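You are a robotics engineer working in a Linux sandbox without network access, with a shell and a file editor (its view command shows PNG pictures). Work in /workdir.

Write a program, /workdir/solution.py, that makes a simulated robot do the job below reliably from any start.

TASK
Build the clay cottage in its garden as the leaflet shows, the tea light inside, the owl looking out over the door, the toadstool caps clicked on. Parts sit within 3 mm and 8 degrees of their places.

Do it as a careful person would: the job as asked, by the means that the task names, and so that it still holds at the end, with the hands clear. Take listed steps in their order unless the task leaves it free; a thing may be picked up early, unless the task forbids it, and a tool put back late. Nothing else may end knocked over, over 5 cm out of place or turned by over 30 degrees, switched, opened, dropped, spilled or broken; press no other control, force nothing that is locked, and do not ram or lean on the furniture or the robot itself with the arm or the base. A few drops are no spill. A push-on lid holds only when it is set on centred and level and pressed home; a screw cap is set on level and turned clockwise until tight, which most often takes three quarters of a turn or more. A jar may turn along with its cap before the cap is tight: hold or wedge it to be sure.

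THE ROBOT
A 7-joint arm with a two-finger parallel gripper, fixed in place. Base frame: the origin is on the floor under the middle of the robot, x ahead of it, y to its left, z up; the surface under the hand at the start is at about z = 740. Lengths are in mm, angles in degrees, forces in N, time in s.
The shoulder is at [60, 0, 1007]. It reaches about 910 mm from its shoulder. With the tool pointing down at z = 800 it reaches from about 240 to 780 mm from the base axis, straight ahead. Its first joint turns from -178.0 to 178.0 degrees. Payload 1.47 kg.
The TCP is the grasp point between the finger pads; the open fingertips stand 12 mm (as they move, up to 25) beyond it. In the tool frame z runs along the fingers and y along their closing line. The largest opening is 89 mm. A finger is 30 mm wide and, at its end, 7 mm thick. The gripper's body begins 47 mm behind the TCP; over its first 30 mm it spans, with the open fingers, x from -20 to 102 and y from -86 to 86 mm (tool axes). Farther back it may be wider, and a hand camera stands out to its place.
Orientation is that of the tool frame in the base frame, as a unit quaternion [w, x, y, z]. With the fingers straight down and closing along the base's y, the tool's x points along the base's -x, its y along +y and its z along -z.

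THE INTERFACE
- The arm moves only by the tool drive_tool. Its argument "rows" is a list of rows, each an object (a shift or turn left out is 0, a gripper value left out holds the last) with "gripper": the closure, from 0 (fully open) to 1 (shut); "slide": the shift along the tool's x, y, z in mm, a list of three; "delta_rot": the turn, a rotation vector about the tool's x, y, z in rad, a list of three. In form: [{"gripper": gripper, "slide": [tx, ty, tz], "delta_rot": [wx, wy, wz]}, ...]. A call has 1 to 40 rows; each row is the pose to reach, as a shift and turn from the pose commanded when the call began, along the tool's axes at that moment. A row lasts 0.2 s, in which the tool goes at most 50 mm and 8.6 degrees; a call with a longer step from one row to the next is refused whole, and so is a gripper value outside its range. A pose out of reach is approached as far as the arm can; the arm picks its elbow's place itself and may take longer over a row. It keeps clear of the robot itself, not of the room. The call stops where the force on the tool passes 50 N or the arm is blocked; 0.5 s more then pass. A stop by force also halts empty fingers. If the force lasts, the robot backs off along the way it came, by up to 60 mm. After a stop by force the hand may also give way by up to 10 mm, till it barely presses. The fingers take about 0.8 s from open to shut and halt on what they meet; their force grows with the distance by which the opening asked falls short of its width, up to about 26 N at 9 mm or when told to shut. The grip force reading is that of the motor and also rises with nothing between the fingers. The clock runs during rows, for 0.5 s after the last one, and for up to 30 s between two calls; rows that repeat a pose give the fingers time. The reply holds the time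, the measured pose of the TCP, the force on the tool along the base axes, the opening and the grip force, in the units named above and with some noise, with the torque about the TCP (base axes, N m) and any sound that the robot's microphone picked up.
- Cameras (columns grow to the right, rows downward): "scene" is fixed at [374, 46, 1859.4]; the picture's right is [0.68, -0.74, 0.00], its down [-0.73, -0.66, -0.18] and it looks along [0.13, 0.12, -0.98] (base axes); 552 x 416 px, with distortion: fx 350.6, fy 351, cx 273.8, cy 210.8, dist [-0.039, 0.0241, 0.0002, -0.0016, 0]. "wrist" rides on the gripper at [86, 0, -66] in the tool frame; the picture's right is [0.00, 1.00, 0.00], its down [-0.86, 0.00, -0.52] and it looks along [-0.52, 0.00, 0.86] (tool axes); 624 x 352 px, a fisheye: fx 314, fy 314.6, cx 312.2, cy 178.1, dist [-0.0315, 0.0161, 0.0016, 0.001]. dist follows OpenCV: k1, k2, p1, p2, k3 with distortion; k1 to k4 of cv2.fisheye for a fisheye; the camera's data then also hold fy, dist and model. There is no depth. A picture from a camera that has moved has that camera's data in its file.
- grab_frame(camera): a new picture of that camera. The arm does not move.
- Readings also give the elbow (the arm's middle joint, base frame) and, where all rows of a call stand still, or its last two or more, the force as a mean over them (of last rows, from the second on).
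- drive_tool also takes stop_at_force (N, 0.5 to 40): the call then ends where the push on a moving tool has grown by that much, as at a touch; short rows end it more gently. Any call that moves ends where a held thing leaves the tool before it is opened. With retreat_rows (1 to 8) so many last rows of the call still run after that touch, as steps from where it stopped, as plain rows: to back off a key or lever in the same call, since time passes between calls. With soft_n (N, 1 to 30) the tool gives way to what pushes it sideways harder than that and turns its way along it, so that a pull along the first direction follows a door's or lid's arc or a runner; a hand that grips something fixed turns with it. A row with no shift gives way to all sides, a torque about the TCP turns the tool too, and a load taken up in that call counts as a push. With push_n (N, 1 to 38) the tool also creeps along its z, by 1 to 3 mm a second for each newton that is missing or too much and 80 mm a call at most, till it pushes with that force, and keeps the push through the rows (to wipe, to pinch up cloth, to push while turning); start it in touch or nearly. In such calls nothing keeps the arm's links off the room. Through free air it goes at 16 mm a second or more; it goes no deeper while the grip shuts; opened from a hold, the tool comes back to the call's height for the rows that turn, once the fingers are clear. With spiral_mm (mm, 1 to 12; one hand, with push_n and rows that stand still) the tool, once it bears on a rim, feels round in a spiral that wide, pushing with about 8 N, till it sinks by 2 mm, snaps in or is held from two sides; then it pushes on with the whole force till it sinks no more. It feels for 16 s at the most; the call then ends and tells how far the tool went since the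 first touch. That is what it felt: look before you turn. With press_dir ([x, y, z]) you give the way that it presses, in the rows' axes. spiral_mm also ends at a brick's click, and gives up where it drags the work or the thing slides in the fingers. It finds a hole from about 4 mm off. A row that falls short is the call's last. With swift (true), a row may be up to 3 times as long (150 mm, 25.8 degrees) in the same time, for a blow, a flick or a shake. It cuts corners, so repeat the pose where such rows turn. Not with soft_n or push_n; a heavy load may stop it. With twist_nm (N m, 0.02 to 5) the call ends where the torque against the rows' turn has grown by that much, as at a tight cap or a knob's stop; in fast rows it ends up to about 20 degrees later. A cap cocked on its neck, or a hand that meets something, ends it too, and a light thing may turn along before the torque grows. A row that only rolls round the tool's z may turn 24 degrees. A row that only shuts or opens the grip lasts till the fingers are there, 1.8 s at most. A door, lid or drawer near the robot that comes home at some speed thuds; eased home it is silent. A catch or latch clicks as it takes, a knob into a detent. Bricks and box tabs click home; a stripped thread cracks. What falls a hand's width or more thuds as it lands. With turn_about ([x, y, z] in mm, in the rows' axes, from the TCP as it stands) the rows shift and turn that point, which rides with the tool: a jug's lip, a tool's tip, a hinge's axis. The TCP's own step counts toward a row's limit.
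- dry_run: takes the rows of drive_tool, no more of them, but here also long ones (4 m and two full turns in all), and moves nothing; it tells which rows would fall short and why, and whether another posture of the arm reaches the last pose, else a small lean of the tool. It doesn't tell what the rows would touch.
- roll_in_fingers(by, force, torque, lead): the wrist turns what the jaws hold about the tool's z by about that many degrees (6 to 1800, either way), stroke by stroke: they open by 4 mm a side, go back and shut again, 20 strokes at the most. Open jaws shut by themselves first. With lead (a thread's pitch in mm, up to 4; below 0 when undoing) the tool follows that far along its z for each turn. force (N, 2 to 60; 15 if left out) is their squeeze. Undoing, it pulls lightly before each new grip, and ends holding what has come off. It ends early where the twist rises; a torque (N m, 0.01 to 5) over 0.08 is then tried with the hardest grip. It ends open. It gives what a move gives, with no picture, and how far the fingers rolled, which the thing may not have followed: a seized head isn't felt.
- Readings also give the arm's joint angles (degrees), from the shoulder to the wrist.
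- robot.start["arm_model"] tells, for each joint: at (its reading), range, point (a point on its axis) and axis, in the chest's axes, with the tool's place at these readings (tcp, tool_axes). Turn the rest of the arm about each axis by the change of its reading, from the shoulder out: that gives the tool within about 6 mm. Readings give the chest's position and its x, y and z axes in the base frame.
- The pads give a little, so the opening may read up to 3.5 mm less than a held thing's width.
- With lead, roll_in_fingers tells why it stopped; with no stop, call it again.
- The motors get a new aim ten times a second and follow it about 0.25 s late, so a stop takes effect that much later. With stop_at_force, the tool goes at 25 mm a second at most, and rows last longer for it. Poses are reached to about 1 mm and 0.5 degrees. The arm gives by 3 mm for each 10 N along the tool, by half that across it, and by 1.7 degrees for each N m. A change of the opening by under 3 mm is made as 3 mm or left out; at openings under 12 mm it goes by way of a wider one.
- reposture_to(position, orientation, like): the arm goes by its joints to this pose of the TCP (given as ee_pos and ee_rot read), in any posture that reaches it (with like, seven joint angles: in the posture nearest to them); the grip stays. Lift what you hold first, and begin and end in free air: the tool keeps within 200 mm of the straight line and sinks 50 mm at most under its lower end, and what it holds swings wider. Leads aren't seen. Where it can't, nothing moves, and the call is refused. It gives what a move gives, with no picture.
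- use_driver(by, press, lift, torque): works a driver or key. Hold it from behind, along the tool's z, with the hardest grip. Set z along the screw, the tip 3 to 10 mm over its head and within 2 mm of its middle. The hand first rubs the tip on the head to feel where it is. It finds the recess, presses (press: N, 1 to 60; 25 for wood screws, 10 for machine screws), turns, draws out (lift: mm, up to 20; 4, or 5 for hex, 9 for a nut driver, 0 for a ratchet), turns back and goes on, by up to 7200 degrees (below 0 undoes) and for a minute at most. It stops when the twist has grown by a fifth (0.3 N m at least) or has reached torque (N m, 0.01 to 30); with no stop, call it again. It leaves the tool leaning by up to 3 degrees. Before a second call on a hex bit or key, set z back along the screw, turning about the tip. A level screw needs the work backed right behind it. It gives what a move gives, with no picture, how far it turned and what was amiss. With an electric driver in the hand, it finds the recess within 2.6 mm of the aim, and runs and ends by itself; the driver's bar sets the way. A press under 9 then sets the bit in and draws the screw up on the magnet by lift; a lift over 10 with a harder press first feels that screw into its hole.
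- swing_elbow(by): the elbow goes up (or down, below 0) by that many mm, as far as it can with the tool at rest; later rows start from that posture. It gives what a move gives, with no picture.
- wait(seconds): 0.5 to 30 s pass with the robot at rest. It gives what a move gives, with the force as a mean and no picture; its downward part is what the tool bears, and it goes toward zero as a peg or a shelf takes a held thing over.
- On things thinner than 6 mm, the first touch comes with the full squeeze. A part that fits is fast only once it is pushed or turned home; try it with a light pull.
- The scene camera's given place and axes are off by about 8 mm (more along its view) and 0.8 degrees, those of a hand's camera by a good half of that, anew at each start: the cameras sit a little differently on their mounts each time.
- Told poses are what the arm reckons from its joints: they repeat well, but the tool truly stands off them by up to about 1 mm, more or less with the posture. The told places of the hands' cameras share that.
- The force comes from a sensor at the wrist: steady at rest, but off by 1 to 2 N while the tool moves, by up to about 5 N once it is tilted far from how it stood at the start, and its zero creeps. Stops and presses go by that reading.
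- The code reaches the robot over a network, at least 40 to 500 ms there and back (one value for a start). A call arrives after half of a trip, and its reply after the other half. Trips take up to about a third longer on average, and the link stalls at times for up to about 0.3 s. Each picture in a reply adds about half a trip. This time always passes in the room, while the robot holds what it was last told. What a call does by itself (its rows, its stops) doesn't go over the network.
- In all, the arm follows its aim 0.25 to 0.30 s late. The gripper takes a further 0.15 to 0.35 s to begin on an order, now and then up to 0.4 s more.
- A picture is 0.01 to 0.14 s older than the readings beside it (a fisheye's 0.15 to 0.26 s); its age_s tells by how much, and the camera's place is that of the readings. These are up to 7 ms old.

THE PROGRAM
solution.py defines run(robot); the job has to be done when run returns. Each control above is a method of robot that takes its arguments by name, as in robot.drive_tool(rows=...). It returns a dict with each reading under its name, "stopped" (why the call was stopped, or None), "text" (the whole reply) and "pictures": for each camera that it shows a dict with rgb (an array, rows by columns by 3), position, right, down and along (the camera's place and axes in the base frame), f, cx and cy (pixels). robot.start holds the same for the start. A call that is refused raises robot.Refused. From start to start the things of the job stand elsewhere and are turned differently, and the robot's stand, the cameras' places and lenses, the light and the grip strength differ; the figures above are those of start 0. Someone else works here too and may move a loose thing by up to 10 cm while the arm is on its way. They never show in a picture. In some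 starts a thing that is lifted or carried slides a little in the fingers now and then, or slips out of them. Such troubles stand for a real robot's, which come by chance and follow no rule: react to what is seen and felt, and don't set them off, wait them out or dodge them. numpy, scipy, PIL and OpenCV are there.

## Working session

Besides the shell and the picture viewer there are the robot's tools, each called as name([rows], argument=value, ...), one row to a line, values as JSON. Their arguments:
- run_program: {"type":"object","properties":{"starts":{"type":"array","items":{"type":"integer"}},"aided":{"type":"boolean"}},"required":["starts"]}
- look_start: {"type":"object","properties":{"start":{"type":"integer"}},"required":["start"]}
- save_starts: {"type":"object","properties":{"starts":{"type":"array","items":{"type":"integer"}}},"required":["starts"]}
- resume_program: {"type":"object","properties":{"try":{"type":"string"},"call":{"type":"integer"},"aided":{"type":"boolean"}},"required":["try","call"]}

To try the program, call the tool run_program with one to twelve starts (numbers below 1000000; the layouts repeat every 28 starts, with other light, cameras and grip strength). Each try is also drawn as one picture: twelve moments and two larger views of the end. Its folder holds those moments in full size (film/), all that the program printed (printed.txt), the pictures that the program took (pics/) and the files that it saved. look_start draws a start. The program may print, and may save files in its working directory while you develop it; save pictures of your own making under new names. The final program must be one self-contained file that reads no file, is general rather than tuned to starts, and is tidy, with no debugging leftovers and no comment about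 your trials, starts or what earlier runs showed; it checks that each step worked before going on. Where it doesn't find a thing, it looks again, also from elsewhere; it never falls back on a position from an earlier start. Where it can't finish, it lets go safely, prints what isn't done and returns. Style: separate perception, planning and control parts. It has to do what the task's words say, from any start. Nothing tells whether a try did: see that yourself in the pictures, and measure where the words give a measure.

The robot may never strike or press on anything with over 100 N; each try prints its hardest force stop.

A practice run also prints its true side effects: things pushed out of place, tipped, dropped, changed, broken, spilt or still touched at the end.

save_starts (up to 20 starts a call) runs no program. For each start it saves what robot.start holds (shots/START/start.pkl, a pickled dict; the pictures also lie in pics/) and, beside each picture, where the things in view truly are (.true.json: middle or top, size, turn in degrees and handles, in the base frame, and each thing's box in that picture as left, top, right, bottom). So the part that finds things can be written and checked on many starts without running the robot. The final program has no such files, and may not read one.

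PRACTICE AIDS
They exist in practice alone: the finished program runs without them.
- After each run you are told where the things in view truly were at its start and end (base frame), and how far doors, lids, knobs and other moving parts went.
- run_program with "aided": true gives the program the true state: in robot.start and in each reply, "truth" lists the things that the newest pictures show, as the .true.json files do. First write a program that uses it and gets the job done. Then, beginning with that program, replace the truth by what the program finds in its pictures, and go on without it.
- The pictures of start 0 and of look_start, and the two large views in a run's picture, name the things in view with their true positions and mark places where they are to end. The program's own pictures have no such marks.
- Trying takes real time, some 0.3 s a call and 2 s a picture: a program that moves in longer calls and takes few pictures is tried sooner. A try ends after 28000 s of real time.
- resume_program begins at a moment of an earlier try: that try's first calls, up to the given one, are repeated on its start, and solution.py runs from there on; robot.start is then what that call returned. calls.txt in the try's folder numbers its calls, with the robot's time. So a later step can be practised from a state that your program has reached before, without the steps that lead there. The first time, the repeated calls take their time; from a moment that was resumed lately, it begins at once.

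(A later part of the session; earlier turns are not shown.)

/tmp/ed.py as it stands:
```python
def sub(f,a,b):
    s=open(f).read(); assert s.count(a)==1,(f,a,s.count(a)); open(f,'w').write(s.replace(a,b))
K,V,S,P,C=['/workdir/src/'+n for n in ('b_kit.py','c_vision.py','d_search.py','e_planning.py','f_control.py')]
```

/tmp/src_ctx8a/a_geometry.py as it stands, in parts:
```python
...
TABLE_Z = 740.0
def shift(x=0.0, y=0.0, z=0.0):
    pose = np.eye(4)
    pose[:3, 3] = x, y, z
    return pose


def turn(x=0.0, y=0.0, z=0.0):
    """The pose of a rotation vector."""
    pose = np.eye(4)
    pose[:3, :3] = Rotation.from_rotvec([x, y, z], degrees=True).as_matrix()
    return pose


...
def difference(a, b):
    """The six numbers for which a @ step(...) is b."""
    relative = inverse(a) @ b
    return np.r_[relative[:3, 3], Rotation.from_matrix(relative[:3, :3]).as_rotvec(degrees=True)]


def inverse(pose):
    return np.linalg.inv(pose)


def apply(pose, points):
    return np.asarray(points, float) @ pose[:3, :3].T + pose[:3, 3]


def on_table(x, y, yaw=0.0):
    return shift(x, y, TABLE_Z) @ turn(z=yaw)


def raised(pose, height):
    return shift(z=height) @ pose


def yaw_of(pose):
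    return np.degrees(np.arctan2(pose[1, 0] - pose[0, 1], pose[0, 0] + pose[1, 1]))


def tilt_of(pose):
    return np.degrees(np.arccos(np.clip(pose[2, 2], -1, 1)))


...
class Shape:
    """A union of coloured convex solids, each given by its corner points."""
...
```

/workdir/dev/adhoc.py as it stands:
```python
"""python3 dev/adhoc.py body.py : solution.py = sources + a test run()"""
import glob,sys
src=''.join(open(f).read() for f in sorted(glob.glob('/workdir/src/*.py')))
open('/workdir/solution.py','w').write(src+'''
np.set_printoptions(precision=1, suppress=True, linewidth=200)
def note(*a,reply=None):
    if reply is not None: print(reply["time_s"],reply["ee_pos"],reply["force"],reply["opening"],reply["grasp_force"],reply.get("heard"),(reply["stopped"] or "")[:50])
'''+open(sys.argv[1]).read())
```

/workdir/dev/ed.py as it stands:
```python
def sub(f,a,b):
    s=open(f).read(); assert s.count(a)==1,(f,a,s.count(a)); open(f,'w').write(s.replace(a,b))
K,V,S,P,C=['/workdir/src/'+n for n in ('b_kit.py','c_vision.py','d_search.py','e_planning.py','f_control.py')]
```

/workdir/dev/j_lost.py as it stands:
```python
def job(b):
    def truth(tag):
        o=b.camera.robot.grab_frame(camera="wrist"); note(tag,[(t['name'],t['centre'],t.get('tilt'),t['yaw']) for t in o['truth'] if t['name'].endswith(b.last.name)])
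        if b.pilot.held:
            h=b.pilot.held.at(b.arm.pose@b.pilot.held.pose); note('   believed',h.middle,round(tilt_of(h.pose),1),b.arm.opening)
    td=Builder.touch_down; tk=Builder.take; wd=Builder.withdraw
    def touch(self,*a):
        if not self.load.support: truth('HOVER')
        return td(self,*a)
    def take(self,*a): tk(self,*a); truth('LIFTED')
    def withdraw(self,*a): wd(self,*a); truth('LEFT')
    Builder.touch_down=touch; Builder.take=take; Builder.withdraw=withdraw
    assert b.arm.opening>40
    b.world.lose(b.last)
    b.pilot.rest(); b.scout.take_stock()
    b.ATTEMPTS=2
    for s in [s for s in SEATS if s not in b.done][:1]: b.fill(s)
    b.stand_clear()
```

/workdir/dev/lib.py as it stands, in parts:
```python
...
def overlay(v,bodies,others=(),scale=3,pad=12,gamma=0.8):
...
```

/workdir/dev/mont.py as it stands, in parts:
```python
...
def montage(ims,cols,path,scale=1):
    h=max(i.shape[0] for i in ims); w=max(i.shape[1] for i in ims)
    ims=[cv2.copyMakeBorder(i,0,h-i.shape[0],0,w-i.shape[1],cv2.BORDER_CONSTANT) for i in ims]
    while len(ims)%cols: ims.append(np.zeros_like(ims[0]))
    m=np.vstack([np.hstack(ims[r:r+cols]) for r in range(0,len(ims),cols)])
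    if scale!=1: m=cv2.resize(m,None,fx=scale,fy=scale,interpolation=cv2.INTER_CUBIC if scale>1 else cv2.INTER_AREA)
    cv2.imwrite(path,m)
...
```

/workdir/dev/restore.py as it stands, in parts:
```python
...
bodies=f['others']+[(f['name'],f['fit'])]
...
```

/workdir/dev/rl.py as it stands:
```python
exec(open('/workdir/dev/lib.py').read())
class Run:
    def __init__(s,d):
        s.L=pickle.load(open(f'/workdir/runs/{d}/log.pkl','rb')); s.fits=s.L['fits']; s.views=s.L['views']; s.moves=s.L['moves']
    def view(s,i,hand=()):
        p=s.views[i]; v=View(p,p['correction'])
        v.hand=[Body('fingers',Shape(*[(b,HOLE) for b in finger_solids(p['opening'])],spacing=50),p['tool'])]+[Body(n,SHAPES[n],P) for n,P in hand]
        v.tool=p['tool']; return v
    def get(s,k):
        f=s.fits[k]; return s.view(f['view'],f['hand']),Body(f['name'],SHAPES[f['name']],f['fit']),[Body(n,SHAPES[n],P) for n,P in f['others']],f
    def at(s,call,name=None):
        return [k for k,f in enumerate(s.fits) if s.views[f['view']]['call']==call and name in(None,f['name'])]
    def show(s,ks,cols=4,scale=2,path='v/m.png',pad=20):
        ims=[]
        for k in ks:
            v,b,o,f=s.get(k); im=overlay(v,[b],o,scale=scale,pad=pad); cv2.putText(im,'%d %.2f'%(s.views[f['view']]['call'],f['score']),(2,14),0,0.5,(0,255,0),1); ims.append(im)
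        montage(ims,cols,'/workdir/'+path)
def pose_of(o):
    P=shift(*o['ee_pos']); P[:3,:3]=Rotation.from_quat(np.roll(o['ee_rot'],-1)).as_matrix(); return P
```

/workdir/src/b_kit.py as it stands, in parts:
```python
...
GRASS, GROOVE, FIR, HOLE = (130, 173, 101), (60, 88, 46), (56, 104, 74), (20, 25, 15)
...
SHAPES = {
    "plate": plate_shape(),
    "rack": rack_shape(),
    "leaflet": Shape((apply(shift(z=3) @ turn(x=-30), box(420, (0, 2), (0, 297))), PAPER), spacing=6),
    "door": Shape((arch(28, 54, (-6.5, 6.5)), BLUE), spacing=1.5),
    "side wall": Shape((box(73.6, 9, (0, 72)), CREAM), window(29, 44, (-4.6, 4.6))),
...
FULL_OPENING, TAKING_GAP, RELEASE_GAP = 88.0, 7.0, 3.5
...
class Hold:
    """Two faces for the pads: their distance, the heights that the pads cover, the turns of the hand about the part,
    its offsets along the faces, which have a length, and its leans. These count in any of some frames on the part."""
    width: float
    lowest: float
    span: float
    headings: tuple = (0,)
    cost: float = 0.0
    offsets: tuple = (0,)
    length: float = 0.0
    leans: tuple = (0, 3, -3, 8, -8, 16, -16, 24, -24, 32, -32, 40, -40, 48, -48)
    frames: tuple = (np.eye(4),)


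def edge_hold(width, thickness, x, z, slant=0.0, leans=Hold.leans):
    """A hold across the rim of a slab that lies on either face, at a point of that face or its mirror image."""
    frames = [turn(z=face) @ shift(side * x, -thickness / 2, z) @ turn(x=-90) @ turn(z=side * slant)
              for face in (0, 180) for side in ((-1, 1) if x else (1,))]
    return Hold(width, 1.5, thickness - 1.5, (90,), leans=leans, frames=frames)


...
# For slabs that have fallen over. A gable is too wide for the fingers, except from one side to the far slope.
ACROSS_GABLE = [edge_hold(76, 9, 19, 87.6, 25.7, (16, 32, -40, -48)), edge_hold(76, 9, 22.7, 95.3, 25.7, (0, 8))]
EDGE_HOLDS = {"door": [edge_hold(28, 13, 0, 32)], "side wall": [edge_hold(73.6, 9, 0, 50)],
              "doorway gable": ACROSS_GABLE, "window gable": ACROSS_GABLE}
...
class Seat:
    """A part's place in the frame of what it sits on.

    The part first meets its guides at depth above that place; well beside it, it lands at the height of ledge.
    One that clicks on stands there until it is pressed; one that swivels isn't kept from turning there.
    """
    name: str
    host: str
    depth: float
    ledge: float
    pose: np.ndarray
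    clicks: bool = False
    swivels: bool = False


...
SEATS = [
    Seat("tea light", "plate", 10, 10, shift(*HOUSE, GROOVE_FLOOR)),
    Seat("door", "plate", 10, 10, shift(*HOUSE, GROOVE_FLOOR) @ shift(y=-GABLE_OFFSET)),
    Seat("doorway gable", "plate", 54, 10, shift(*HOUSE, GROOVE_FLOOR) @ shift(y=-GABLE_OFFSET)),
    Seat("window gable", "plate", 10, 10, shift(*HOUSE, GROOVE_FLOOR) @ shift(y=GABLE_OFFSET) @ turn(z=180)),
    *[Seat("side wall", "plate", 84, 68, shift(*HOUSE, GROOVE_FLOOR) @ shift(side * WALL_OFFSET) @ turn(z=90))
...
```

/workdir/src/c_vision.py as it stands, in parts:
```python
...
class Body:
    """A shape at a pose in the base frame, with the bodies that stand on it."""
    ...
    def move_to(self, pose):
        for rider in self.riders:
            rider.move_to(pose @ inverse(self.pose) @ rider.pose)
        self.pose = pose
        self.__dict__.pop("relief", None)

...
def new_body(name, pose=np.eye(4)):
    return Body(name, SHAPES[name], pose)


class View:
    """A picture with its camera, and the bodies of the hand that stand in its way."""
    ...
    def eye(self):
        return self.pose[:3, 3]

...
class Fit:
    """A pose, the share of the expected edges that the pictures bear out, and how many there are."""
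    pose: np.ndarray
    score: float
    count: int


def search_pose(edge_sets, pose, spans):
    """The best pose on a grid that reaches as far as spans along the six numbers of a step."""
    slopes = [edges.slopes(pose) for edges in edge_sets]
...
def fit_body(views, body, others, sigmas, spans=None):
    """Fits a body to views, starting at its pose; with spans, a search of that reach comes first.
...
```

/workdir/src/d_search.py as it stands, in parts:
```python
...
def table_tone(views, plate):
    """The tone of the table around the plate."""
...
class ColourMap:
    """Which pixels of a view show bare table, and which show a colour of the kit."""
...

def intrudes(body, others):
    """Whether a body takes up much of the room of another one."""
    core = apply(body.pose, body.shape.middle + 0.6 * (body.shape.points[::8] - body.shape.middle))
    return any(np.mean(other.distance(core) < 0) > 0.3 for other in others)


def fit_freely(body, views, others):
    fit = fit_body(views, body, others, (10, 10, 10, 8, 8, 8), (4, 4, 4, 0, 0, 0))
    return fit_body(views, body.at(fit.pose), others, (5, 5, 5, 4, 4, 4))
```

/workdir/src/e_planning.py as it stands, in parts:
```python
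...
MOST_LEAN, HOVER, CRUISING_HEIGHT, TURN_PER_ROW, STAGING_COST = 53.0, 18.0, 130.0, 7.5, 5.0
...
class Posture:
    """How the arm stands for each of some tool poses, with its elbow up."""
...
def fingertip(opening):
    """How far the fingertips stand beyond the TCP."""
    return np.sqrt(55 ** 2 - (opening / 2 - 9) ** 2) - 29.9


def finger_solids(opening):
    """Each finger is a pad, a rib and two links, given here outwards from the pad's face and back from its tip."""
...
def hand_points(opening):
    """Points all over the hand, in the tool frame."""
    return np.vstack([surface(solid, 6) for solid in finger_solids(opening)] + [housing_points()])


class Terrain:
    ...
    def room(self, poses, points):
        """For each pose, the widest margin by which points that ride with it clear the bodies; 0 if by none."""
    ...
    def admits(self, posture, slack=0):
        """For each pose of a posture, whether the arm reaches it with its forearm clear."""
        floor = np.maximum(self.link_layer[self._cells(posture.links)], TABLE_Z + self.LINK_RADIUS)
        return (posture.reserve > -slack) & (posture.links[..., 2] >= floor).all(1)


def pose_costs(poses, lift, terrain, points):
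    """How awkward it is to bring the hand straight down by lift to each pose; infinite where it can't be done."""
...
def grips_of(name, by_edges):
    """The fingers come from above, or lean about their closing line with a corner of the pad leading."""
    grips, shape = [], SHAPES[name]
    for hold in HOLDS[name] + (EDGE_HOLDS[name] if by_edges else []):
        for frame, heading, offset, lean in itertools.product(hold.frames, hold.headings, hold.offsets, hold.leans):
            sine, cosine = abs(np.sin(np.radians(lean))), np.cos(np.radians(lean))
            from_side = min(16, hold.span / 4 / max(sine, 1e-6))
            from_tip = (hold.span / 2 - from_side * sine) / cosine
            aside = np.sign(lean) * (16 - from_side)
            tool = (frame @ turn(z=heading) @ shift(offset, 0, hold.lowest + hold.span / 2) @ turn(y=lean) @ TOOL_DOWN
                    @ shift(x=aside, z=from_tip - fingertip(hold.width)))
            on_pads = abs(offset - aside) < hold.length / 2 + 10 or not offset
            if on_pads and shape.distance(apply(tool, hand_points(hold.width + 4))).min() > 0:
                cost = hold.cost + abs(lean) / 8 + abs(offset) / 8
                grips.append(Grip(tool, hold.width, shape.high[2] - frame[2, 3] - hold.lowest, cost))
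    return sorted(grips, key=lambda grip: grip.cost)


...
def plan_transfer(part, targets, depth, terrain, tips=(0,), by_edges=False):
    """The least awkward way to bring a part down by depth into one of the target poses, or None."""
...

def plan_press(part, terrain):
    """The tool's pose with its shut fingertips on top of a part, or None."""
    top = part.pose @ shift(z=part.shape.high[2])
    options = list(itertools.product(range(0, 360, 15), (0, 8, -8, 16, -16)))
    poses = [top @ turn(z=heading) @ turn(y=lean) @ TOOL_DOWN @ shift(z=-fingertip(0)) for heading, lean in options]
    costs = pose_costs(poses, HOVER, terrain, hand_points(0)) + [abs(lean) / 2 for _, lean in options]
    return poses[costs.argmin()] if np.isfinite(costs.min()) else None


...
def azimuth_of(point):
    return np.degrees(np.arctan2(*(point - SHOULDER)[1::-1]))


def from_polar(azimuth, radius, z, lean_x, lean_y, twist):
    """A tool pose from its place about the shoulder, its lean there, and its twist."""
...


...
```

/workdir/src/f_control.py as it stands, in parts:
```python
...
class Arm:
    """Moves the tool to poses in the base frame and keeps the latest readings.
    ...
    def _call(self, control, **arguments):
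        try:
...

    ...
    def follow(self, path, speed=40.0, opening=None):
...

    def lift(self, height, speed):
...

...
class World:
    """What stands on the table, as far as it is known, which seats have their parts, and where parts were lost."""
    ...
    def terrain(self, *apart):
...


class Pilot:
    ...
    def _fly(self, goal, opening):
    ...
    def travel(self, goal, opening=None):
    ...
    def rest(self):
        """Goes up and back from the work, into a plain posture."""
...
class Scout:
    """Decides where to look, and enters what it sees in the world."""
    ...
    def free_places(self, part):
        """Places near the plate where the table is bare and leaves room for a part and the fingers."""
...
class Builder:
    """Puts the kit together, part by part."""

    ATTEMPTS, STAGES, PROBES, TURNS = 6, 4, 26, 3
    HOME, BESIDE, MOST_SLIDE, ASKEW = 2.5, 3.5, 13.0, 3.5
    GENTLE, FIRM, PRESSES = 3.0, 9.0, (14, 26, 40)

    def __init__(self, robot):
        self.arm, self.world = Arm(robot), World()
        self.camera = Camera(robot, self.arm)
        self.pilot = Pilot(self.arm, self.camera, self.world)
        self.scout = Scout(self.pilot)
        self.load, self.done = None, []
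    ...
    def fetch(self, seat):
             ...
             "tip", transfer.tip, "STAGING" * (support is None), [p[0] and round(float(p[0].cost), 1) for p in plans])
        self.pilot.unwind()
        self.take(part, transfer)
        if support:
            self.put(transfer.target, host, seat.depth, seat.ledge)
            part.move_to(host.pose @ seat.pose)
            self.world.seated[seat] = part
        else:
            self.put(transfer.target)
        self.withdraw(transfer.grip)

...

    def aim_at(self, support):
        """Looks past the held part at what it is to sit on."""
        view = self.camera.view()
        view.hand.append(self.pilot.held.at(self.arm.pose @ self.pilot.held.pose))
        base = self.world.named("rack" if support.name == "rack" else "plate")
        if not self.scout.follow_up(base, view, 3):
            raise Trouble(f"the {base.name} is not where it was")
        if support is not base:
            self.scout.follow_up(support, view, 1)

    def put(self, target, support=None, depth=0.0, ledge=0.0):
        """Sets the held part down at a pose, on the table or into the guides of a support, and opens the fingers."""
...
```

```bash
cd /workdir && cat > /tmp/t.py <<'E'
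exec(open('/workdir/dev/rl.py').read())
import types
P,O=pickle.load(open('/tmp/flat156.pkl','rb')); part=new_body('window gable',P); others=[new_body(n,p) for n,p in O]
R0=Run('031_start156'); R=Run('038_start156')
plate=[o for o in others if o.name=='plate'][0]; tab=table_tone([R0.view(i) for i in range(10)],plate)
views=[R.view(i) for i,v in enumerate(R.views) if v['call']<=24 and 'correction' in v]
w=World(); w.standing=others+[part]
sc=Scout(types.SimpleNamespace(arm=None,world=w,camera=types.SimpleNamespace(maps=lambda vs:[ColourMap(v,tab) for v in vs]))); sc.views=views
places=sc.free_places(part); print(places.round()); T=w.terrain(part); target=plate.pose@SEATS[3].pose
for place in places[:3]:
    poses = [on_table(*place[:2], azimuth_of(place) + 90) @ turn(x=-90) @ turn(z=side) @ shift(*-part.shape.middle) for side in (0, 180)]
    poses = [raised(pose, TABLE_Z - apply(pose, part.shape.corners)[:, 2].min()) for pose in poses]
    first=plan_transfer(part,poses,0,T,by_edges=True); print('lay',first and (first.cost,180-tilt_of(first.grip.tool)))
    if first:
        laid=part.at(first.target)
        st=plan_transfer(laid,[on_table(*place[:2],y) for y in range(0,360,30)],0,T,by_edges=True); print('stand',st and (st.cost,180-tilt_of(st.grip.tool)))
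        for g in grips_of(part.name,True):
            Q=laid.pose@g.tool
            if g.width>20 and Q[2,2]<-0.5 and g.tool[2,2]<-0.5: po=Posture(Q[None]); print('  ',round(180-tilt_of(Q)),round(180-tilt_of(g.tool)),'reserve',po.reserve.round(),T.admits(po),'room',T.room([Q],hand_points(88)),apply(Q,hand_points(88))[:,2].min().round(1),po.twist.round())
E
python3 /tmp/t.py
```

```text
[[127. 556. 740.]
 [124. 526. 740.]
 [ 80. 590. 740.]
 [ 79. 560. 740.]
 [ 78. 530. 740.]]
lay (np.float64(0.4597650060785221), np.float64(89.99999999999997))
stand None
   40 55 reserve [171.] [ True] room [0] 729.9 [-130.]
   40 55 reserve [171.] [ True] room [0] 729.9 [130.]
   48 48 reserve [155.] [ True] room [0] 714.2 [-119.]
   48 48 reserve [155.] [ True] room [0] 714.2 [119.]
lay (np.float64(0.4593840015656805), np.float64(89.99999999999997))
stand None
   40 55 reserve [142.] [ True] room [0] 729.9 [-129.]
   40 55 reserve [142.] [ True] room [0] 729.9 [129.]
   48 48 reserve [126.] [ True] room [0] 714.2 [-117.]
   48 48 reserve [126.] [ True] room [0] 714.2 [117.]
lay (np.float64(0.4173019353348432), np.float64(89.99999999999997))
stand None
   40 55 reserve [201.] [ True] room [0] 729.9 [-131.]
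   40 55 reserve [201.] [ True] room [0] 729.9 [131.]
   48 48 reserve [184.] [ True] room [0] 714.2 [-121.]
   48 48 reserve [184.] [ True] room [0] 714.2 [121.]
```

```bash
cd /workdir && python3 - <<'E'
exec(open('/workdir/dev/ed.py').read())
sub(K,'''(16, 32, -40, -48))''','''(48, 40, -16, -32))''')
sub(K,'''25.7, (0, 8))]''','''25.7, (0, -8))]''')
sub(K,'''thickness - 1.5, (90,), leans''','''thickness - 1.5, (270,), leans''')
sub(K,'''edge_hold(28, 13, 0, 32)''','''edge_hold(28, 13, 0, 37)''')
E
python3 /tmp/t.py | tail -8; cat >> /tmp/t.py <<'E'
for n in ('door','side wall'):
    for side in (0,180):
        p=on_table(*places[0][:2],azimuth_of(places[0])+90)@turn(x=-90)@turn(z=side)@shift(*-SHAPES[n].middle); p=raised(p,TABLE_Z-apply(p,SHAPES[n].corners)[:,2].min())
        st=plan_transfer(new_body(n,p),[on_table(*places[0][:2],y) for y in range(0,180,30)],0,T,by_edges=True); print(n,st and (st.cost,180-tilt_of(st.grip.tool),apply(st.grip.tool,hand_points(40))[:,2].min()))
E
python3 /tmp/t.py | tail -4; python3 dev/restore.py 031_start156 113 dev/j_lost.py
```

```text
   48 48 reserve [126.] [ True] room [12] 749.2 [63.]
   48 48 reserve [126.] [ True] room [0] 749.2 [-63.]
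lay (np.float64(0.4398954260778731), np.float64(89.99999999999999))
stand (np.float64(6.244020900670671), np.float64(47.96142956444328))
   40 55 reserve [201.] [ True] room [12] 749.6 [49.]
   40 55 reserve [201.] [ True] room [12] 749.6 [-49.]
   48 48 reserve [184.] [ True] room [12] 749.2 [59.]
   48 48 reserve [184.] [ True] room [12] 749.2 [-59.]
door (np.float64(6.1434183192076235), np.float64(41.99999999999997), np.float64(0.590732300522923))
door (np.float64(6.1434183192076235), np.float64(41.99999999999997), np.float64(0.590732300522923))
side wall (np.float64(6.144877846187316), np.float64(41.99999999999997), np.float64(8.364592687597636))
side wall (np.float64(6.144877846187316), np.float64(41.99999999999997), np.float64(8.364592687597636))
```

```bash
cd /workdir && python3 - <<'E'
exec(open('/workdir/dev/ed.py').read())
sub(K,'''edge_hold(28, 13, 0, 37)''','''edge_hold(28, 13, 0, 41)''')
sub(K,'''edge_hold(73.6, 9, 0, 50)''','''edge_hold(73.6, 9, 0, 54)''')
E
python3 dev/restore.py 031_start156 113 dev/j_lost.py
```

```text
(no output)
```

resume_program(try="037_start156", call=119, aided=true)

```text
start 156: the program ran to its end; ended at 496 s after 84 calls; force stops 0; side effects: none; picture: runs/040_start156/film.png
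truly, at the start (base frame, mm): garden plate middle [412.0, 231.0, 780.0], turned -37.0 degrees; electric tea light middle [681.0, -53.0, 758.0], turned -61.0 degrees; cottage door middle [191.0, 346.0, 773.0], turned -34.0 degrees; doorway gable middle [279.0, 478.0, 802.0], turned -34.0 degrees; cottage side wall middle [220.0, 389.0, 782.0], turned -34.0 degrees; window gable middle [308.0, 521.0, 802.0], turned -34.0 degrees; cottage side wall middle [249.0, 432.0, 782.0], turned -34.0 degrees; cottage roof middle [683.0, 119.0, 783.0], turned -156.0 degrees; chimney middle [475.0, 24.0, 759.0], turned 143.0 degrees; chimney pot middle [337.0, 91.0, 748.0], turned 151.0 degrees; little owl middle [593.0, -34.0, 759.0], turned -11.0 degrees; large fir tier middle [348.0, 608.0, 750.0], turned 129.0 degrees; medium fir tier middle [419.0, 508.0, 750.0], turned -179.0 degrees; small fir tier middle [232.0, 621.0, 757.0], turned 2.0 degrees; picket fence middle [800.0, 35.0, 759.0], turned -119.0 degrees; picket fence middle [628.0, -153.0, 759.0], turned 160.0 degrees
truly, at the end (base frame, mm): garden plate middle [412.0, 231.0, 780.0], turned -37.0 degrees; electric tea light middle [393.0, 275.0, 762.0], turned -22.0 degrees; cottage door middle [368.0, 242.0, 771.0], turned 144.0 degrees; doorway gable middle [369.0, 244.0, 800.0], turned -37.0 degrees; cottage side wall middle [220.0, 389.0, 782.0], turned -34.0 degrees; window gable middle [130.0, 558.0, 747.0], turned 155.0 degrees; cottage side wall middle [249.0, 432.0, 782.0], turned -34.0 degrees; cottage roof middle [683.0, 119.0, 783.0], turned -156.0 degrees; chimney middle [475.0, 24.0, 759.0], turned 143.0 degrees; chimney pot middle [337.0, 91.0, 748.0], turned 151.0 degrees; little owl middle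 [593.0, -34.0, 759.0], turned -11.0 degrees; large fir tier middle [348.0, 609.0, 750.0], turned 129.0 degrees; medium fir tier middle [419.0, 508.0, 750.0], turned -179.0 degrees; small fir tier middle [232.0, 621.0, 757.0], turned 2.0 degrees; picket fence middle [800.0, 35.0, 759.0], turned -119.0 degrees; picket fence middle [628.0, -153.0, 759.0], turned 160.0 degrees
window gable: the arm was stopped (stopped in row 7: the held thing left the tool; the commanded pose is now the measured one)
window gable: there is no way to grip it
JOB TROUBLE the window gable could not be put in its place
```

```bash
cd /workdir && grep -v "racked\|stock" runs/040_start156/notes.txt | cut -c1-170 | head -50
```

```text
[23] TOPPLED window gable 0.81 [344.88 583.93 759.98] 75
[32] measure window gable 0.82 [-0.8   1.24 -0.09  0.71  0.22  1.55]
[32] == window gable 17.0 w 76 lean 90 tip 0 STAGING [None, 17.0]
[41] measure window gable 0.78 [ 0.41  0.09 -0.06  0.17 -0.26 -0.54]
[44]   fit window gable [-0.8   0.38 -0.1  -0.   -0.    0.09] 0.95 187
[46] gripped 73.6 76 [-0.23  0.08 -0.31 -0.03  0.04  0.07]
[48] LIFTED [('window gable', [343.0, 584.0, 770.0], 74, -33.0)]
[48]    believed [344.34 584.32 770.79] 73.7 73.6
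[51] TROUBLE the arm was stopped (stopped in row 7: the held thing left the tool; the commanded pose is now the measured one)
[75] TOPPLED window gable 0.66 [132.36 557.96 750.79] 89
[83] measure window gable 0.86 [ 0.92  2.39 -0.09 -1.28  0.13 -4.48]
[83] TROUBLE there is no way to grip it
[84] cpu 24 s
```

```bash
cd /workdir && python3 - <<'E'
exec(open('/workdir/dev/rl.py').read())
R=Run('040_start156')
for m in R.moves:
    if 44<=m[0]<=53: print(m[0],len(m[2].get('rows',[])),m[3]['time_s'],m[3]['ee_pos'],m[3]['opening'],m[3]['grasp_force'],m[3]['force'],m[3].get('heard'),(m[3]['stopped'] or '')[:40])
vs=[i for i,v in enumerate(R.views) if v['call'] in(44,48) or 76<=v['call']<=83]
montage([np.ascontiguousarray(R.views[i]['rgb'][:,:,::-1]) for i in vs[:4]],2,'/workdir/v/m.png')
E
```

```text
45 10 405.8 [382.0, 599.5, 786.3] 87.7 0.1 [0.0, 0.6, 0.3] None 
46 2 408.1 [381.8, 599.4, 786.5] 73.6 27.8 [0.3, 0.7, 0.4] None 
47 8 410.5 [381.7, 599.4, 797.8] 73.6 27.7 [0.0, 0.4, -1.1] None 
49 8 413.2 [381.9, 599.2, 916.3] 73.6 27.7 [0.0, 0.3, -1.0] None 
50 26 419.2 [99.8, 519.7, 916.3] 69.1 25.4 [0.2, 0.5, -0.9] None 
51 9 421.9 [99.7, 519.6, 783.3] 6.4 1.5 [0.2, 0.4, 0.2] None stopped in row 7: the held thing left th
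52 2 423.0 [99.7, 519.6, 783.4] 0.0 22.8 [0.5, 0.4, 0.2] None 
53 14 426.6 [99.5, 518.8, 1109.8] 0.0 22.9 [0.1, 0.4, 0.5] None 
```

View /workdir/v/m.png

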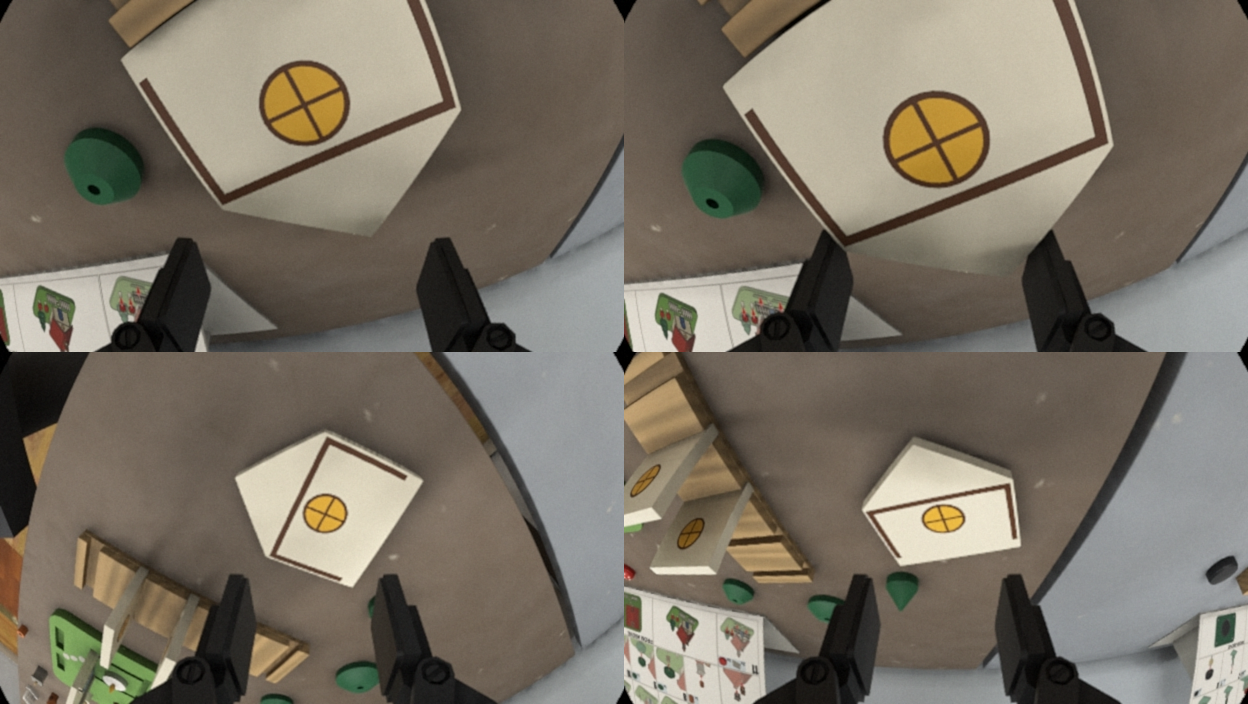

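```bash
cd /workdir && sed -n '163,170p' runs/040_start156/calls.txt; cat > /tmp/b1.py <<'E'
def run(robot):
    arm=Arm(robot)
    def truth(tag):
        o=robot.grab_frame(camera="wrist")
        print(tag,[(t['centre'],t.get('tilt'),t['yaw']) for t in o['truth'] if t['name']=='window gable'])
    truth('start')
    arm.lift(100,20.); truth('up')
    arm._call(robot.wait,seconds=8); truth('waited')
    about=shift(*arm.aim[:3,3]); A=arm.aim
    for a in (-16,-32,-48):
        arm.follow([shift(-60,-100,0)@about@turn(*(A[:3,1]*(a+16)))@inverse(about)@A],20.); truth('lean %d'%(a+16))
    B=arm.aim; about=shift(*B[:3,3])
    arm.follow([about@turn(z=40)@inverse(about)@B],20.); truth('yaw')
    arm.follow([B],20.); truth('yaw back')
    arm._call(robot.wait,seconds=8); truth('waited')
E
python3 dev/adhoc.py /tmp/b1.py
```

```text
163 403.0 s grab_frame
164 405.8 s drive_tool
165 408.1 s drive_tool
166 410.5 s drive_tool
167 410.7 s grab_frame
168 413.2 s drive_tool
169 419.2 s drive_tool
170 421.9 s drive_tool
```

resume_program(try="040_start156", call=167, aided=true)

```text
start 156: the program ran to its end; ended at 448 s after 17 calls; force stops 0; side effects: ct back gable is still touched; picture: runs/041_start156/film.png
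truly, at the start (base frame, mm): garden plate middle [412.0, 231.0, 780.0], turned -37.0 degrees; electric tea light middle [681.0, -53.0, 758.0], turned -61.0 degrees; cottage door middle [191.0, 346.0, 773.0], turned -34.0 degrees; doorway gable middle [279.0, 478.0, 802.0], turned -34.0 degrees; cottage side wall middle [220.0, 389.0, 782.0], turned -34.0 degrees; window gable middle [308.0, 521.0, 802.0], turned -34.0 degrees; cottage side wall middle [249.0, 432.0, 782.0], turned -34.0 degrees; cottage roof middle [683.0, 119.0, 783.0], turned -156.0 degrees; chimney middle [475.0, 24.0, 759.0], turned 143.0 degrees; chimney pot middle [337.0, 91.0, 748.0], turned 151.0 degrees; little owl middle [593.0, -34.0, 759.0], turned -11.0 degrees; large fir tier middle [348.0, 608.0, 750.0], turned 129.0 degrees; medium fir tier middle [419.0, 508.0, 750.0], turned -179.0 degrees; small fir tier middle [232.0, 621.0, 757.0], turned 2.0 degrees; picket fence middle [800.0, 35.0, 759.0], turned -119.0 degrees; picket fence middle [628.0, -153.0, 759.0], turned 160.0 degrees
truly, at the end (base frame, mm): garden plate middle [412.0, 231.0, 780.0], turned -37.0 degrees; cottage side wall middle [220.0, 389.0, 782.0], turned -34.0 degrees; window gable middle [301.0, 497.0, 852.0], turned -42.0 degrees; cottage side wall middle [249.0, 432.0, 782.0], turned -34.0 degrees; cottage roof middle [683.0, 119.0, 783.0], turned -156.0 degrees; chimney middle [475.0, 24.0, 759.0], turned 143.0 degrees; little owl middle [593.0, -34.0, 759.0], turned -11.0 degrees; large fir tier middle [348.0, 609.0, 750.0], turned 129.0 degrees; medium fir tier middle [419.0, 508.0, 750.0], turned -179.0 degrees; small fir tier middle [232.0, 621.0, 757.0], turned 2.0 degrees; picket fence middle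 [800.0, 35.0, 759.0], turned -119.0 degrees; picket fence middle [628.0, -153.0, 759.0], turned 160.0 degrees; toadstool cap middle [597.0, 334.0, 749.0], turned -52.0 degrees; toadstool cap middle [783.0, -143.0, 749.0], turned 27.0 degrees; slab holder middle [249.0, 432.0, 747.0], turned -34.0 degrees; cottage leaflet middle [691.0, 483.0, 873.0], turned -46.0 degrees
410.7 [381.5, 599.4, 798.0] [-0.2, 0.5, -1.1] 73.6 28.2 None 
start [([343.0, 584.0, 770.0], 74, -33.0)]
413.9 [382.0, 599.4, 898.2] [-0.1, 0.6, -0.9] 73.6 27.1 None 
up [([343.0, 584.0, 871.0], 73, -34.0)]
423.0 [382.0, 599.4, 898.2] [-0.3, 0.5, -0.9] 73.6 27.4 None 
waited [([343.0, 584.0, 870.0], 73, -34.0)]
426.4 [321.9, 499.5, 897.9] [-0.4, 0.6, -0.9] 73.6 27.4 None 
lean 0 [([283.0, 484.0, 869.0], 72, -34.0)]
429.1 [321.4, 499.4, 897.9] [0.0, 0.3, -0.7] 73.3 27.4 None 
lean -16 [([290.0, 490.0, 859.0], 57, -37.0)]
431.8 [321.7, 499.6, 898.0] [0.2, 0.3, -1.1] 73.3 27.3 None 
lean -32 [([301.0, 497.0, 852.0], 43, -41.0)]
435.1 [321.7, 499.5, 897.7] [0.4, 0.1, -1.2] 73.3 26.7 None 
yaw [([307.0, 485.0, 852.0], 43, -1.0)]
438.4 [322.2, 499.2, 898.1] [0.0, 0.4, -1.1] 73.3 27.2 None 
yaw back [([302.0, 497.0, 852.0], 43, -41.0)]
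447.5 [321.5, 498.8, 897.9] [0.2, 0.4, -0.6] 73.3 27.9 None 
waited [([301.0, 497.0, 852.0], 42, -42.0)]
```

```bash
cd /workdir && cat > /tmp/b1.py <<'E'
def run(robot):
    o=robot.grab_frame(camera="wrist")
    print([(t['centre'],t.get('tilt'),t['yaw']) for t in o['truth'] if t['name']=='window gable'])
    o=robot.wait(seconds=2); print(o['opening'],o['ee_pos'],o['ee_rot'])
    o=robot.grab_frame(camera="wrist")
    print([(t['centre'],t.get('tilt'),t['yaw']) for t in o['truth'] if t['name']=='window gable'])
E
python3 dev/adhoc.py /tmp/b1.py
```

```text
(no output)
```

resume_program(try="040_start156", call=169, aided=true)

```text
start 156: the program ran to its end; ended at 423 s after 3 calls; force stops 0; side effects: ct back gable is still touched; picture: runs/042_start156/film.png
truly, at the start (base frame, mm): garden plate middle [412.0, 231.0, 780.0], turned -37.0 degrees; electric tea light middle [681.0, -53.0, 758.0], turned -61.0 degrees; cottage door middle [191.0, 346.0, 773.0], turned -34.0 degrees; doorway gable middle [279.0, 478.0, 802.0], turned -34.0 degrees; cottage side wall middle [220.0, 389.0, 782.0], turned -34.0 degrees; window gable middle [308.0, 521.0, 802.0], turned -34.0 degrees; cottage side wall middle [249.0, 432.0, 782.0], turned -34.0 degrees; cottage roof middle [683.0, 119.0, 783.0], turned -156.0 degrees; chimney middle [475.0, 24.0, 759.0], turned 143.0 degrees; chimney pot middle [337.0, 91.0, 748.0], turned 151.0 degrees; little owl middle [593.0, -34.0, 759.0], turned -11.0 degrees; large fir tier middle [348.0, 608.0, 750.0], turned 129.0 degrees; medium fir tier middle [419.0, 508.0, 750.0], turned -179.0 degrees; small fir tier middle [232.0, 621.0, 757.0], turned 2.0 degrees; picket fence middle [800.0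, 35.0, 759.0], turned -119.0 degrees; picket fence middle [628.0, -153.0, 759.0], turned 160.0 degrees
truly, at the end (base frame, mm): garden plate middle [412.0, 231.0, 780.0], turned -37.0 degrees; electric tea light middle [393.0, 275.0, 762.0], turned -22.0 degrees; cottage door middle [368.0, 242.0, 771.0], turned 144.0 degrees; doorway gable middle [369.0, 244.0, 800.0], turned -37.0 degrees; cottage side wall middle [220.0, 389.0, 782.0], turned -34.0 degrees; window gable middle [114.0, 537.0, 864.0], turned 154.0 degrees; cottage side wall middle [249.0, 432.0, 782.0], turned -34.0 degrees; cottage roof middle [683.0, 119.0, 783.0], turned -156.0 degrees; chimney middle [475.0, 24.0, 759.0], turned 143.0 degrees; chimney pot middle [337.0, 91.0, 748.0], turned 151.0 degrees; little owl middle [593.0, -34.0, 759.0], turned -11.0 degrees; large fir tier middle [348.0, 609.0, 750.0], turned 129.0 degrees; medium fir tier middle [419.0, 508.0, 750.0], turned -179.0 degrees; small fir tier middle [232.0, 621.0, 757.0], turned 2.0 degrees; picket fence middle [800.0, 35.0, 759.0], turned -119.0 degrees; picket fence middle [628.0, -153.0, 759.0], turned 160.0 degrees
[([114.0, 537.0, 864.0], 29, 154.0)]
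69.1 [99.8, 519.5, 916.0] [-0.001, 0.877, 0.481, 0.001]
[([114.0, 537.0, 864.0], 29, 154.0)]
```

```bash
cd /workdir && ls runs/042_start156/pics | tail -4; python3 - <<'E'
exec(open('/workdir/dev/ed.py').read())
sub(S,'''def intrudes(''','''def search_swung(body, view, others, pivot):
    """The likeliest pose of a held slab that may have swung about the y axis of a pivot."""
    poses = [pivot @ turn(y=angle) @ inverse(pivot) @ body.pose for angle in range(-100, 101, 10)]
    fits = [fit_body([view], body.at(pose), others, (10, 10, 10, 8, 8, 8), (9, 0, 9, 0, 6, 0)) for pose in poses]
    return fit_freely(body.at(max(fits, key=lambda fit: fit.score * fit.count ** 0.5).pose), [view], others)


def intrudes(''')
E
cat > /tmp/t.py <<'E'
exec(open('/workdir/dev/rl.py').read())
from PIL import Image
R=Run('040_start156'); corr=R.views[5]['correction']; v0=R.view(5); mount=inverse(v0.tool)@v0.told
_,O=pickle.load(open('/tmp/flat156.pkl','rb')); others=[new_body(n,p) for n,p in O]
k=[i for i,v in enumerate(R.views) if v['call']==44][0]; f=[f for f in R.fits if f['view']==k][0]
held=inverse(pose_of([m for m in R.moves if m[0]==46][0][3]))@f['pose']
ims=[]
for fn,op in [(sorted(glob.glob('/workdir/runs/042_start156/pics/*wrist.png'))[-1],69.1),(sorted(glob.glob('/workdir/runs/041_start156/pics/*wrist.png'))[-1],73.3),(sorted(glob.glob('/workdir/runs/041_start156/pics/*wrist.png'))[-6],73.3)]:
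    p=json.load(open(fn[:-4]+'.json')); p['rgb']=np.array(Image.open(fn).convert('RGB')); v=View(p,corr); tool=v.told@inverse(mount)
    v.hand=[Body('fingers',Shape(*[(b,HOLE) for b in finger_solids(op)],spacing=50),tool)]
    b=new_body('window gable',tool@held); t=time.time()
    fit=search_swung(b,v,others,tool@shift(z=fingertip(op))); b=b.at(fit.pose)
    print(round(time.time()-t,1),fit.score,fit.count,b.middle,tilt_of(b.pose),difference(tool@held,b.pose))
    ims.append(cv2.resize(overlay(v,[b],others,scale=1,pad=200),(420,237)))
montage(ims,3,'/workdir/v/m.png')
E
python3 /tmp/t.py
```

```text
208_wrist.json
208_wrist.png
210_wrist.json
210_wrist.png
1.6 0.48872180451127817 266 [115.68 530.46 855.44] 32.45458985220547 [ 21.4   93.07  55.02  62.96   1.44 -32.94]
1.5 0.6850828729281768 181 [301.5  497.98 851.71] 42.04589754047809 [-1.84  5.68 -0.65  3.47 -0.17 -1.67]
1.5 0.7666666666666667 180 [283.82 485.06 869.35] 72.05863646894129 [-1.86  2.73 -0.75  1.72 -0.08 -0.58]
```

View /workdir/v/m.png

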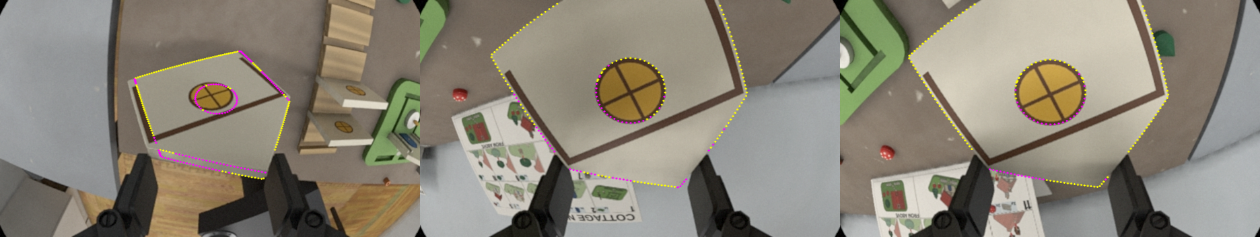

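```bash
cd /workdir && python3 - <<'E'
exec(open('/workdir/dev/ed.py').read())
s=open(S).read(); a=s.index('def search_swung('); b=s.index('def intrudes(')
open(S,'w').write(s[:a]+'''def search_swung(body, view, others, fingertips):
    """The likeliest pose of a held slab that may have swung about the closing line, anywhere along the fingertips."""
    pivots = [fingertips @ shift(x, 0, -4) for x in (-14, 0, 14)]
    poses = [pivot @ turn(y=angle) @ inverse(pivot) @ body.pose for pivot in pivots for angle in range(-100, 101, 10)]
    fits = [fit_body([view], body.at(pose), others, (10, 10, 10, 8, 8, 8), (9, 0, 9, 0, 6, 0)) for pose in poses]
    fits = [fit_freely(body.at(fit.pose), [view], others) for fit in sorted(fits, key=Fit.support)[-6:]]
    return max(fits, key=Fit.support)


'''+s[b:])
sub(V,'''    score: float
    count: int
''','''    score: float
    count: int

    def support(self):
        return self.score * np.sqrt(self.count)
''')
E
python3 /tmp/t.py
```

```text
4.6 0.5018181818181818 275 [112.94 536.07 860.44] 29.60617334190642 [ 27.12  89.71  54.04  68.15   0.84 -34.87]
4.9 0.6850828729281768 181 [301.5  497.98 851.71] 42.04589754047989 [-1.84  5.68 -0.65  3.47 -0.17 -1.67]
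5.0 0.7666666666666667 180 [283.82 485.06 869.35] 72.05863646894065 [-1.86  2.73 -0.75  1.72 -0.08 -0.58]
```

```bash
cd /workdir && python3 - <<'E'
exec(open('/workdir/dev/ed.py').read())
sub(K,'''    frames: tuple = (np.eye(4),)

''','''    frames: tuple = (np.eye(4),)
    swings: bool = False

''')
sub(K,'''or its mirror image."""''','''or its mirror image.

    At a slant the pads touch it only with their edges, and it may swing between them.
    """''')
sub(K,'''leans=leans, frames=frames)''','''leans=leans, frames=frames, swings=bool(slant))''')
sub(P,'''    depth: float
    cost: float

    def opening''','''    depth: float
    cost: float
    swings: bool

    def opening''')
sub(P,'''- hold.lowest, cost))''','''- hold.lowest, cost, hold.swings))''')
sub(P,'''def plan_press(''','''def plan_standing(held, target, terrain, opening):
    """The handiest upright pose for a held part, at the place of a target and turned most like it; or None."""
    x, y, _ = held.at(target).middle
    turns = np.arange(-180, 180, 30)
    poses = [on_table(x, y, yaw_of(target) + angle) for angle in turns]
    costs = pose_costs(poses @ inverse(held.pose), HOVER, terrain, hand_points(opening)) + np.abs(turns) / 100
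    return poses[costs.argmin()] if np.isfinite(costs.min()) else None


def plan_press(''')
sub(C,'''            self.put(transfer.target)
''','''            self.put(self.look_at_load(transfer.target) if transfer.grip.swings else transfer.target)
''')
sub(C,'''    def aim_at(self, support):''','''    def look_at_load(self, target):
        """Carries a slab high above a target and sees how it hangs; gives a pose in which to set it down there."""
        held = self.pilot.held
        self.arm.lift(self.HIGH, 15.0)
        self.pilot.travel(raised(target, self.HIGH) @ inverse(held.pose))
        view = self.camera.view()
        fit = search_swung(held.at(self.arm.pose @ held.pose), view, self.world.bodies(),
                           self.arm.pose @ shift(z=fingertip(self.arm.opening)))
        note("SWUNG", round(fit.score, 2), difference(self.arm.pose @ held.pose, fit.pose), self.arm.opening)
        if fit.score > self.scout.SEEN:
            held.move_to(inverse(self.arm.pose) @ fit.pose)
            self.load.opening = self.arm.opening
        upright = plan_standing(held, target, self.world.terrain(), self.load.grip.opening(RELEASE_GAP))
        return target if upright is None else upright

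    def aim_at(self, support):''')
sub(C,'''    HOME, BESIDE, MOST_SLIDE, ASKEW = 2.5, 3.5, 13.0, 3.5''','''    HOME, BESIDE, MOST_SLIDE, ASKEW, HIGH = 2.5, 3.5, 13.0, 3.5, 220.0''')
E
python3 dev/restore.py 031_start156 113 dev/j_lost.py
```

```text
(no output)
```

resume_program(try="037_start156", call=119, aided=true)

```text
start 156: the program ran to its end; ended at 511 s after 89 calls; force stops 0; side effects: none; picture: runs/043_start156/film.png
truly, at the start (base frame, mm): garden plate middle [412.0, 231.0, 780.0], turned -37.0 degrees; electric tea light middle [681.0, -53.0, 758.0], turned -61.0 degrees; cottage door middle [191.0, 346.0, 773.0], turned -34.0 degrees; doorway gable middle [279.0, 478.0, 802.0], turned -34.0 degrees; cottage side wall middle [220.0, 389.0, 782.0], turned -34.0 degrees; window gable middle [308.0, 521.0, 802.0], turned -34.0 degrees; cottage side wall middle [249.0, 432.0, 782.0], turned -34.0 degrees; cottage roof middle [683.0, 119.0, 783.0], turned -156.0 degrees; chimney middle [475.0, 24.0, 759.0], turned 143.0 degrees; chimney pot middle [337.0, 91.0, 748.0], turned 151.0 degrees; little owl middle [593.0, -34.0, 759.0], turned -11.0 degrees; large fir tier middle [348.0, 608.0, 750.0], turned 129.0 degrees; medium fir tier middle [419.0, 508.0, 750.0], turned -179.0 degrees; small fir tier middle [232.0, 621.0, 757.0], turned 2.0 degrees; picket fence middle [800.0, 35.0, 759.0], turned -119.0 degrees; picket fence middle [628.0, -153.0, 759.0], turned 160.0 degrees
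truly, at the end (base frame, mm): garden plate middle [412.0, 231.0, 780.0], turned -37.0 degrees; electric tea light middle [393.0, 275.0, 762.0], turned -22.0 degrees; doorway gable middle [369.0, 244.0, 800.0], turned -37.0 degrees; cottage side wall middle [220.0, 389.0, 782.0], turned -34.0 degrees; window gable middle [185.0, 687.0, 747.0], turned -145.0 degrees; cottage side wall middle [249.0, 432.0, 782.0], turned -34.0 degrees; cottage roof middle [683.0, 119.0, 783.0], turned -156.0 degrees; chimney middle [475.0, 24.0, 759.0], turned 143.0 degrees; chimney pot middle [337.0, 91.0, 748.0], turned 151.0 degrees; little owl middle [593.0, -34.0, 759.0], turned -11.0 degrees; large fir tier middle [353.0, 603.0, 750.0], turned 141.0 degrees; medium fir tier middle [419.0, 508.0, 750.0], turned -179.0 degrees; small fir tier middle [231.0, 620.0, 757.0], turned 2.0 degrees; picket fence middle [800.0, 35.0, 759.0], turned -119.0 degrees; picket fence middle [628.0, -153.0, 759.0], turned 160.0 degrees; toadstool cap middle [597.0, 334.0, 749.0], turned -52.0 degrees
window gable: the arm was stopped (stopped in row 11: the held thing left the tool; the commanded pose is now the measured one)
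window gable: it is not to be seen
JOB TROUBLE the window gable could not be put in its place
```

```bash
cd /workdir && grep -v "racked\|stock" runs/043_start156/notes.txt | cut -c1-170 | head -60
```

```text
[23] TOPPLED window gable 0.82 [344.72 583.9  760.04] 75
[32] measure window gable 0.79 [-0.79  1.13 -0.04  1.09  0.28  1.34]
[32] == window gable 17.0 w 76 lean 90 tip 0 STAGING [None, 17.0]
[41] measure window gable 0.8 [ 0.2   0.6   0.11  0.04 -0.23 -0.45]
[44]   fit window gable [-0.46  0.15 -0.33 -0.    0.   -0.04] 0.95 187
[46] gripped 73.6 76 [-0.05 -0.15 -0.46 -0.17 -0.09 -0.09]
[48] LIFTED [('window gable', [343.0, 584.0, 771.0], 74, -33.0)]
[48]    believed [344.63 584.26 770.96] 73.5 73.6
[50] heard thud, thud
[50] TROUBLE the arm was stopped (stopped in row 11: the held thing left the tool; the commanded pose is now the measured one)
[74] TOPPLED window gable 0.31 [197.12 679.63 746.4 ] 91
[83] measure window gable 0.24 [ 0.43  1.89 -1.05  0.2  -0.69  0.51]
[83] window gable [0.35, 0.21, 0.2, 0.16, 0.11, 0.08] [549.14 629.65]
[88] CLOSER window gable 0.24
[88] TROUBLE it is not to be seen
[89] cpu 31 s
```

```bash
cd /workdir && cat > /tmp/j1.py <<'E'
def job(b):
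    b.pilot.rest()
    for az,r,z,lean,side in ((88,560,840,-66,0),(88,560,835,-82,0),(88,620,835,-90,0),(88,470,835,-82,0),(88,560,835,-82,25),(-20,560,900,-82,0)):
        g=from_polar(az,r,z,0,lean,0); g=g@turn(z=side+0.)
        po=Posture(g[None]); T=b.world.terrain()
        print((az,r,z,lean,side),'reserve',po.reserve.round(),T.admits(po),T.room([g],hand_points(80)),end=' ')
        try:
            b.pilot._fly(g,80); print(difference(g,b.arm.pose).round(1),b.arm.joints)
        except Trouble as t: print(t,b.arm.joints)
        try: b.pilot._fly(from_polar(az-20,500,950,0,0,0),80); print('   back',b.arm.joints)
        except Trouble as t: print('   back',t); b.pilot.rest()
E
python3 dev/restore.py 031_start156 113 /tmp/j1.py
```

```text
(no output)
```

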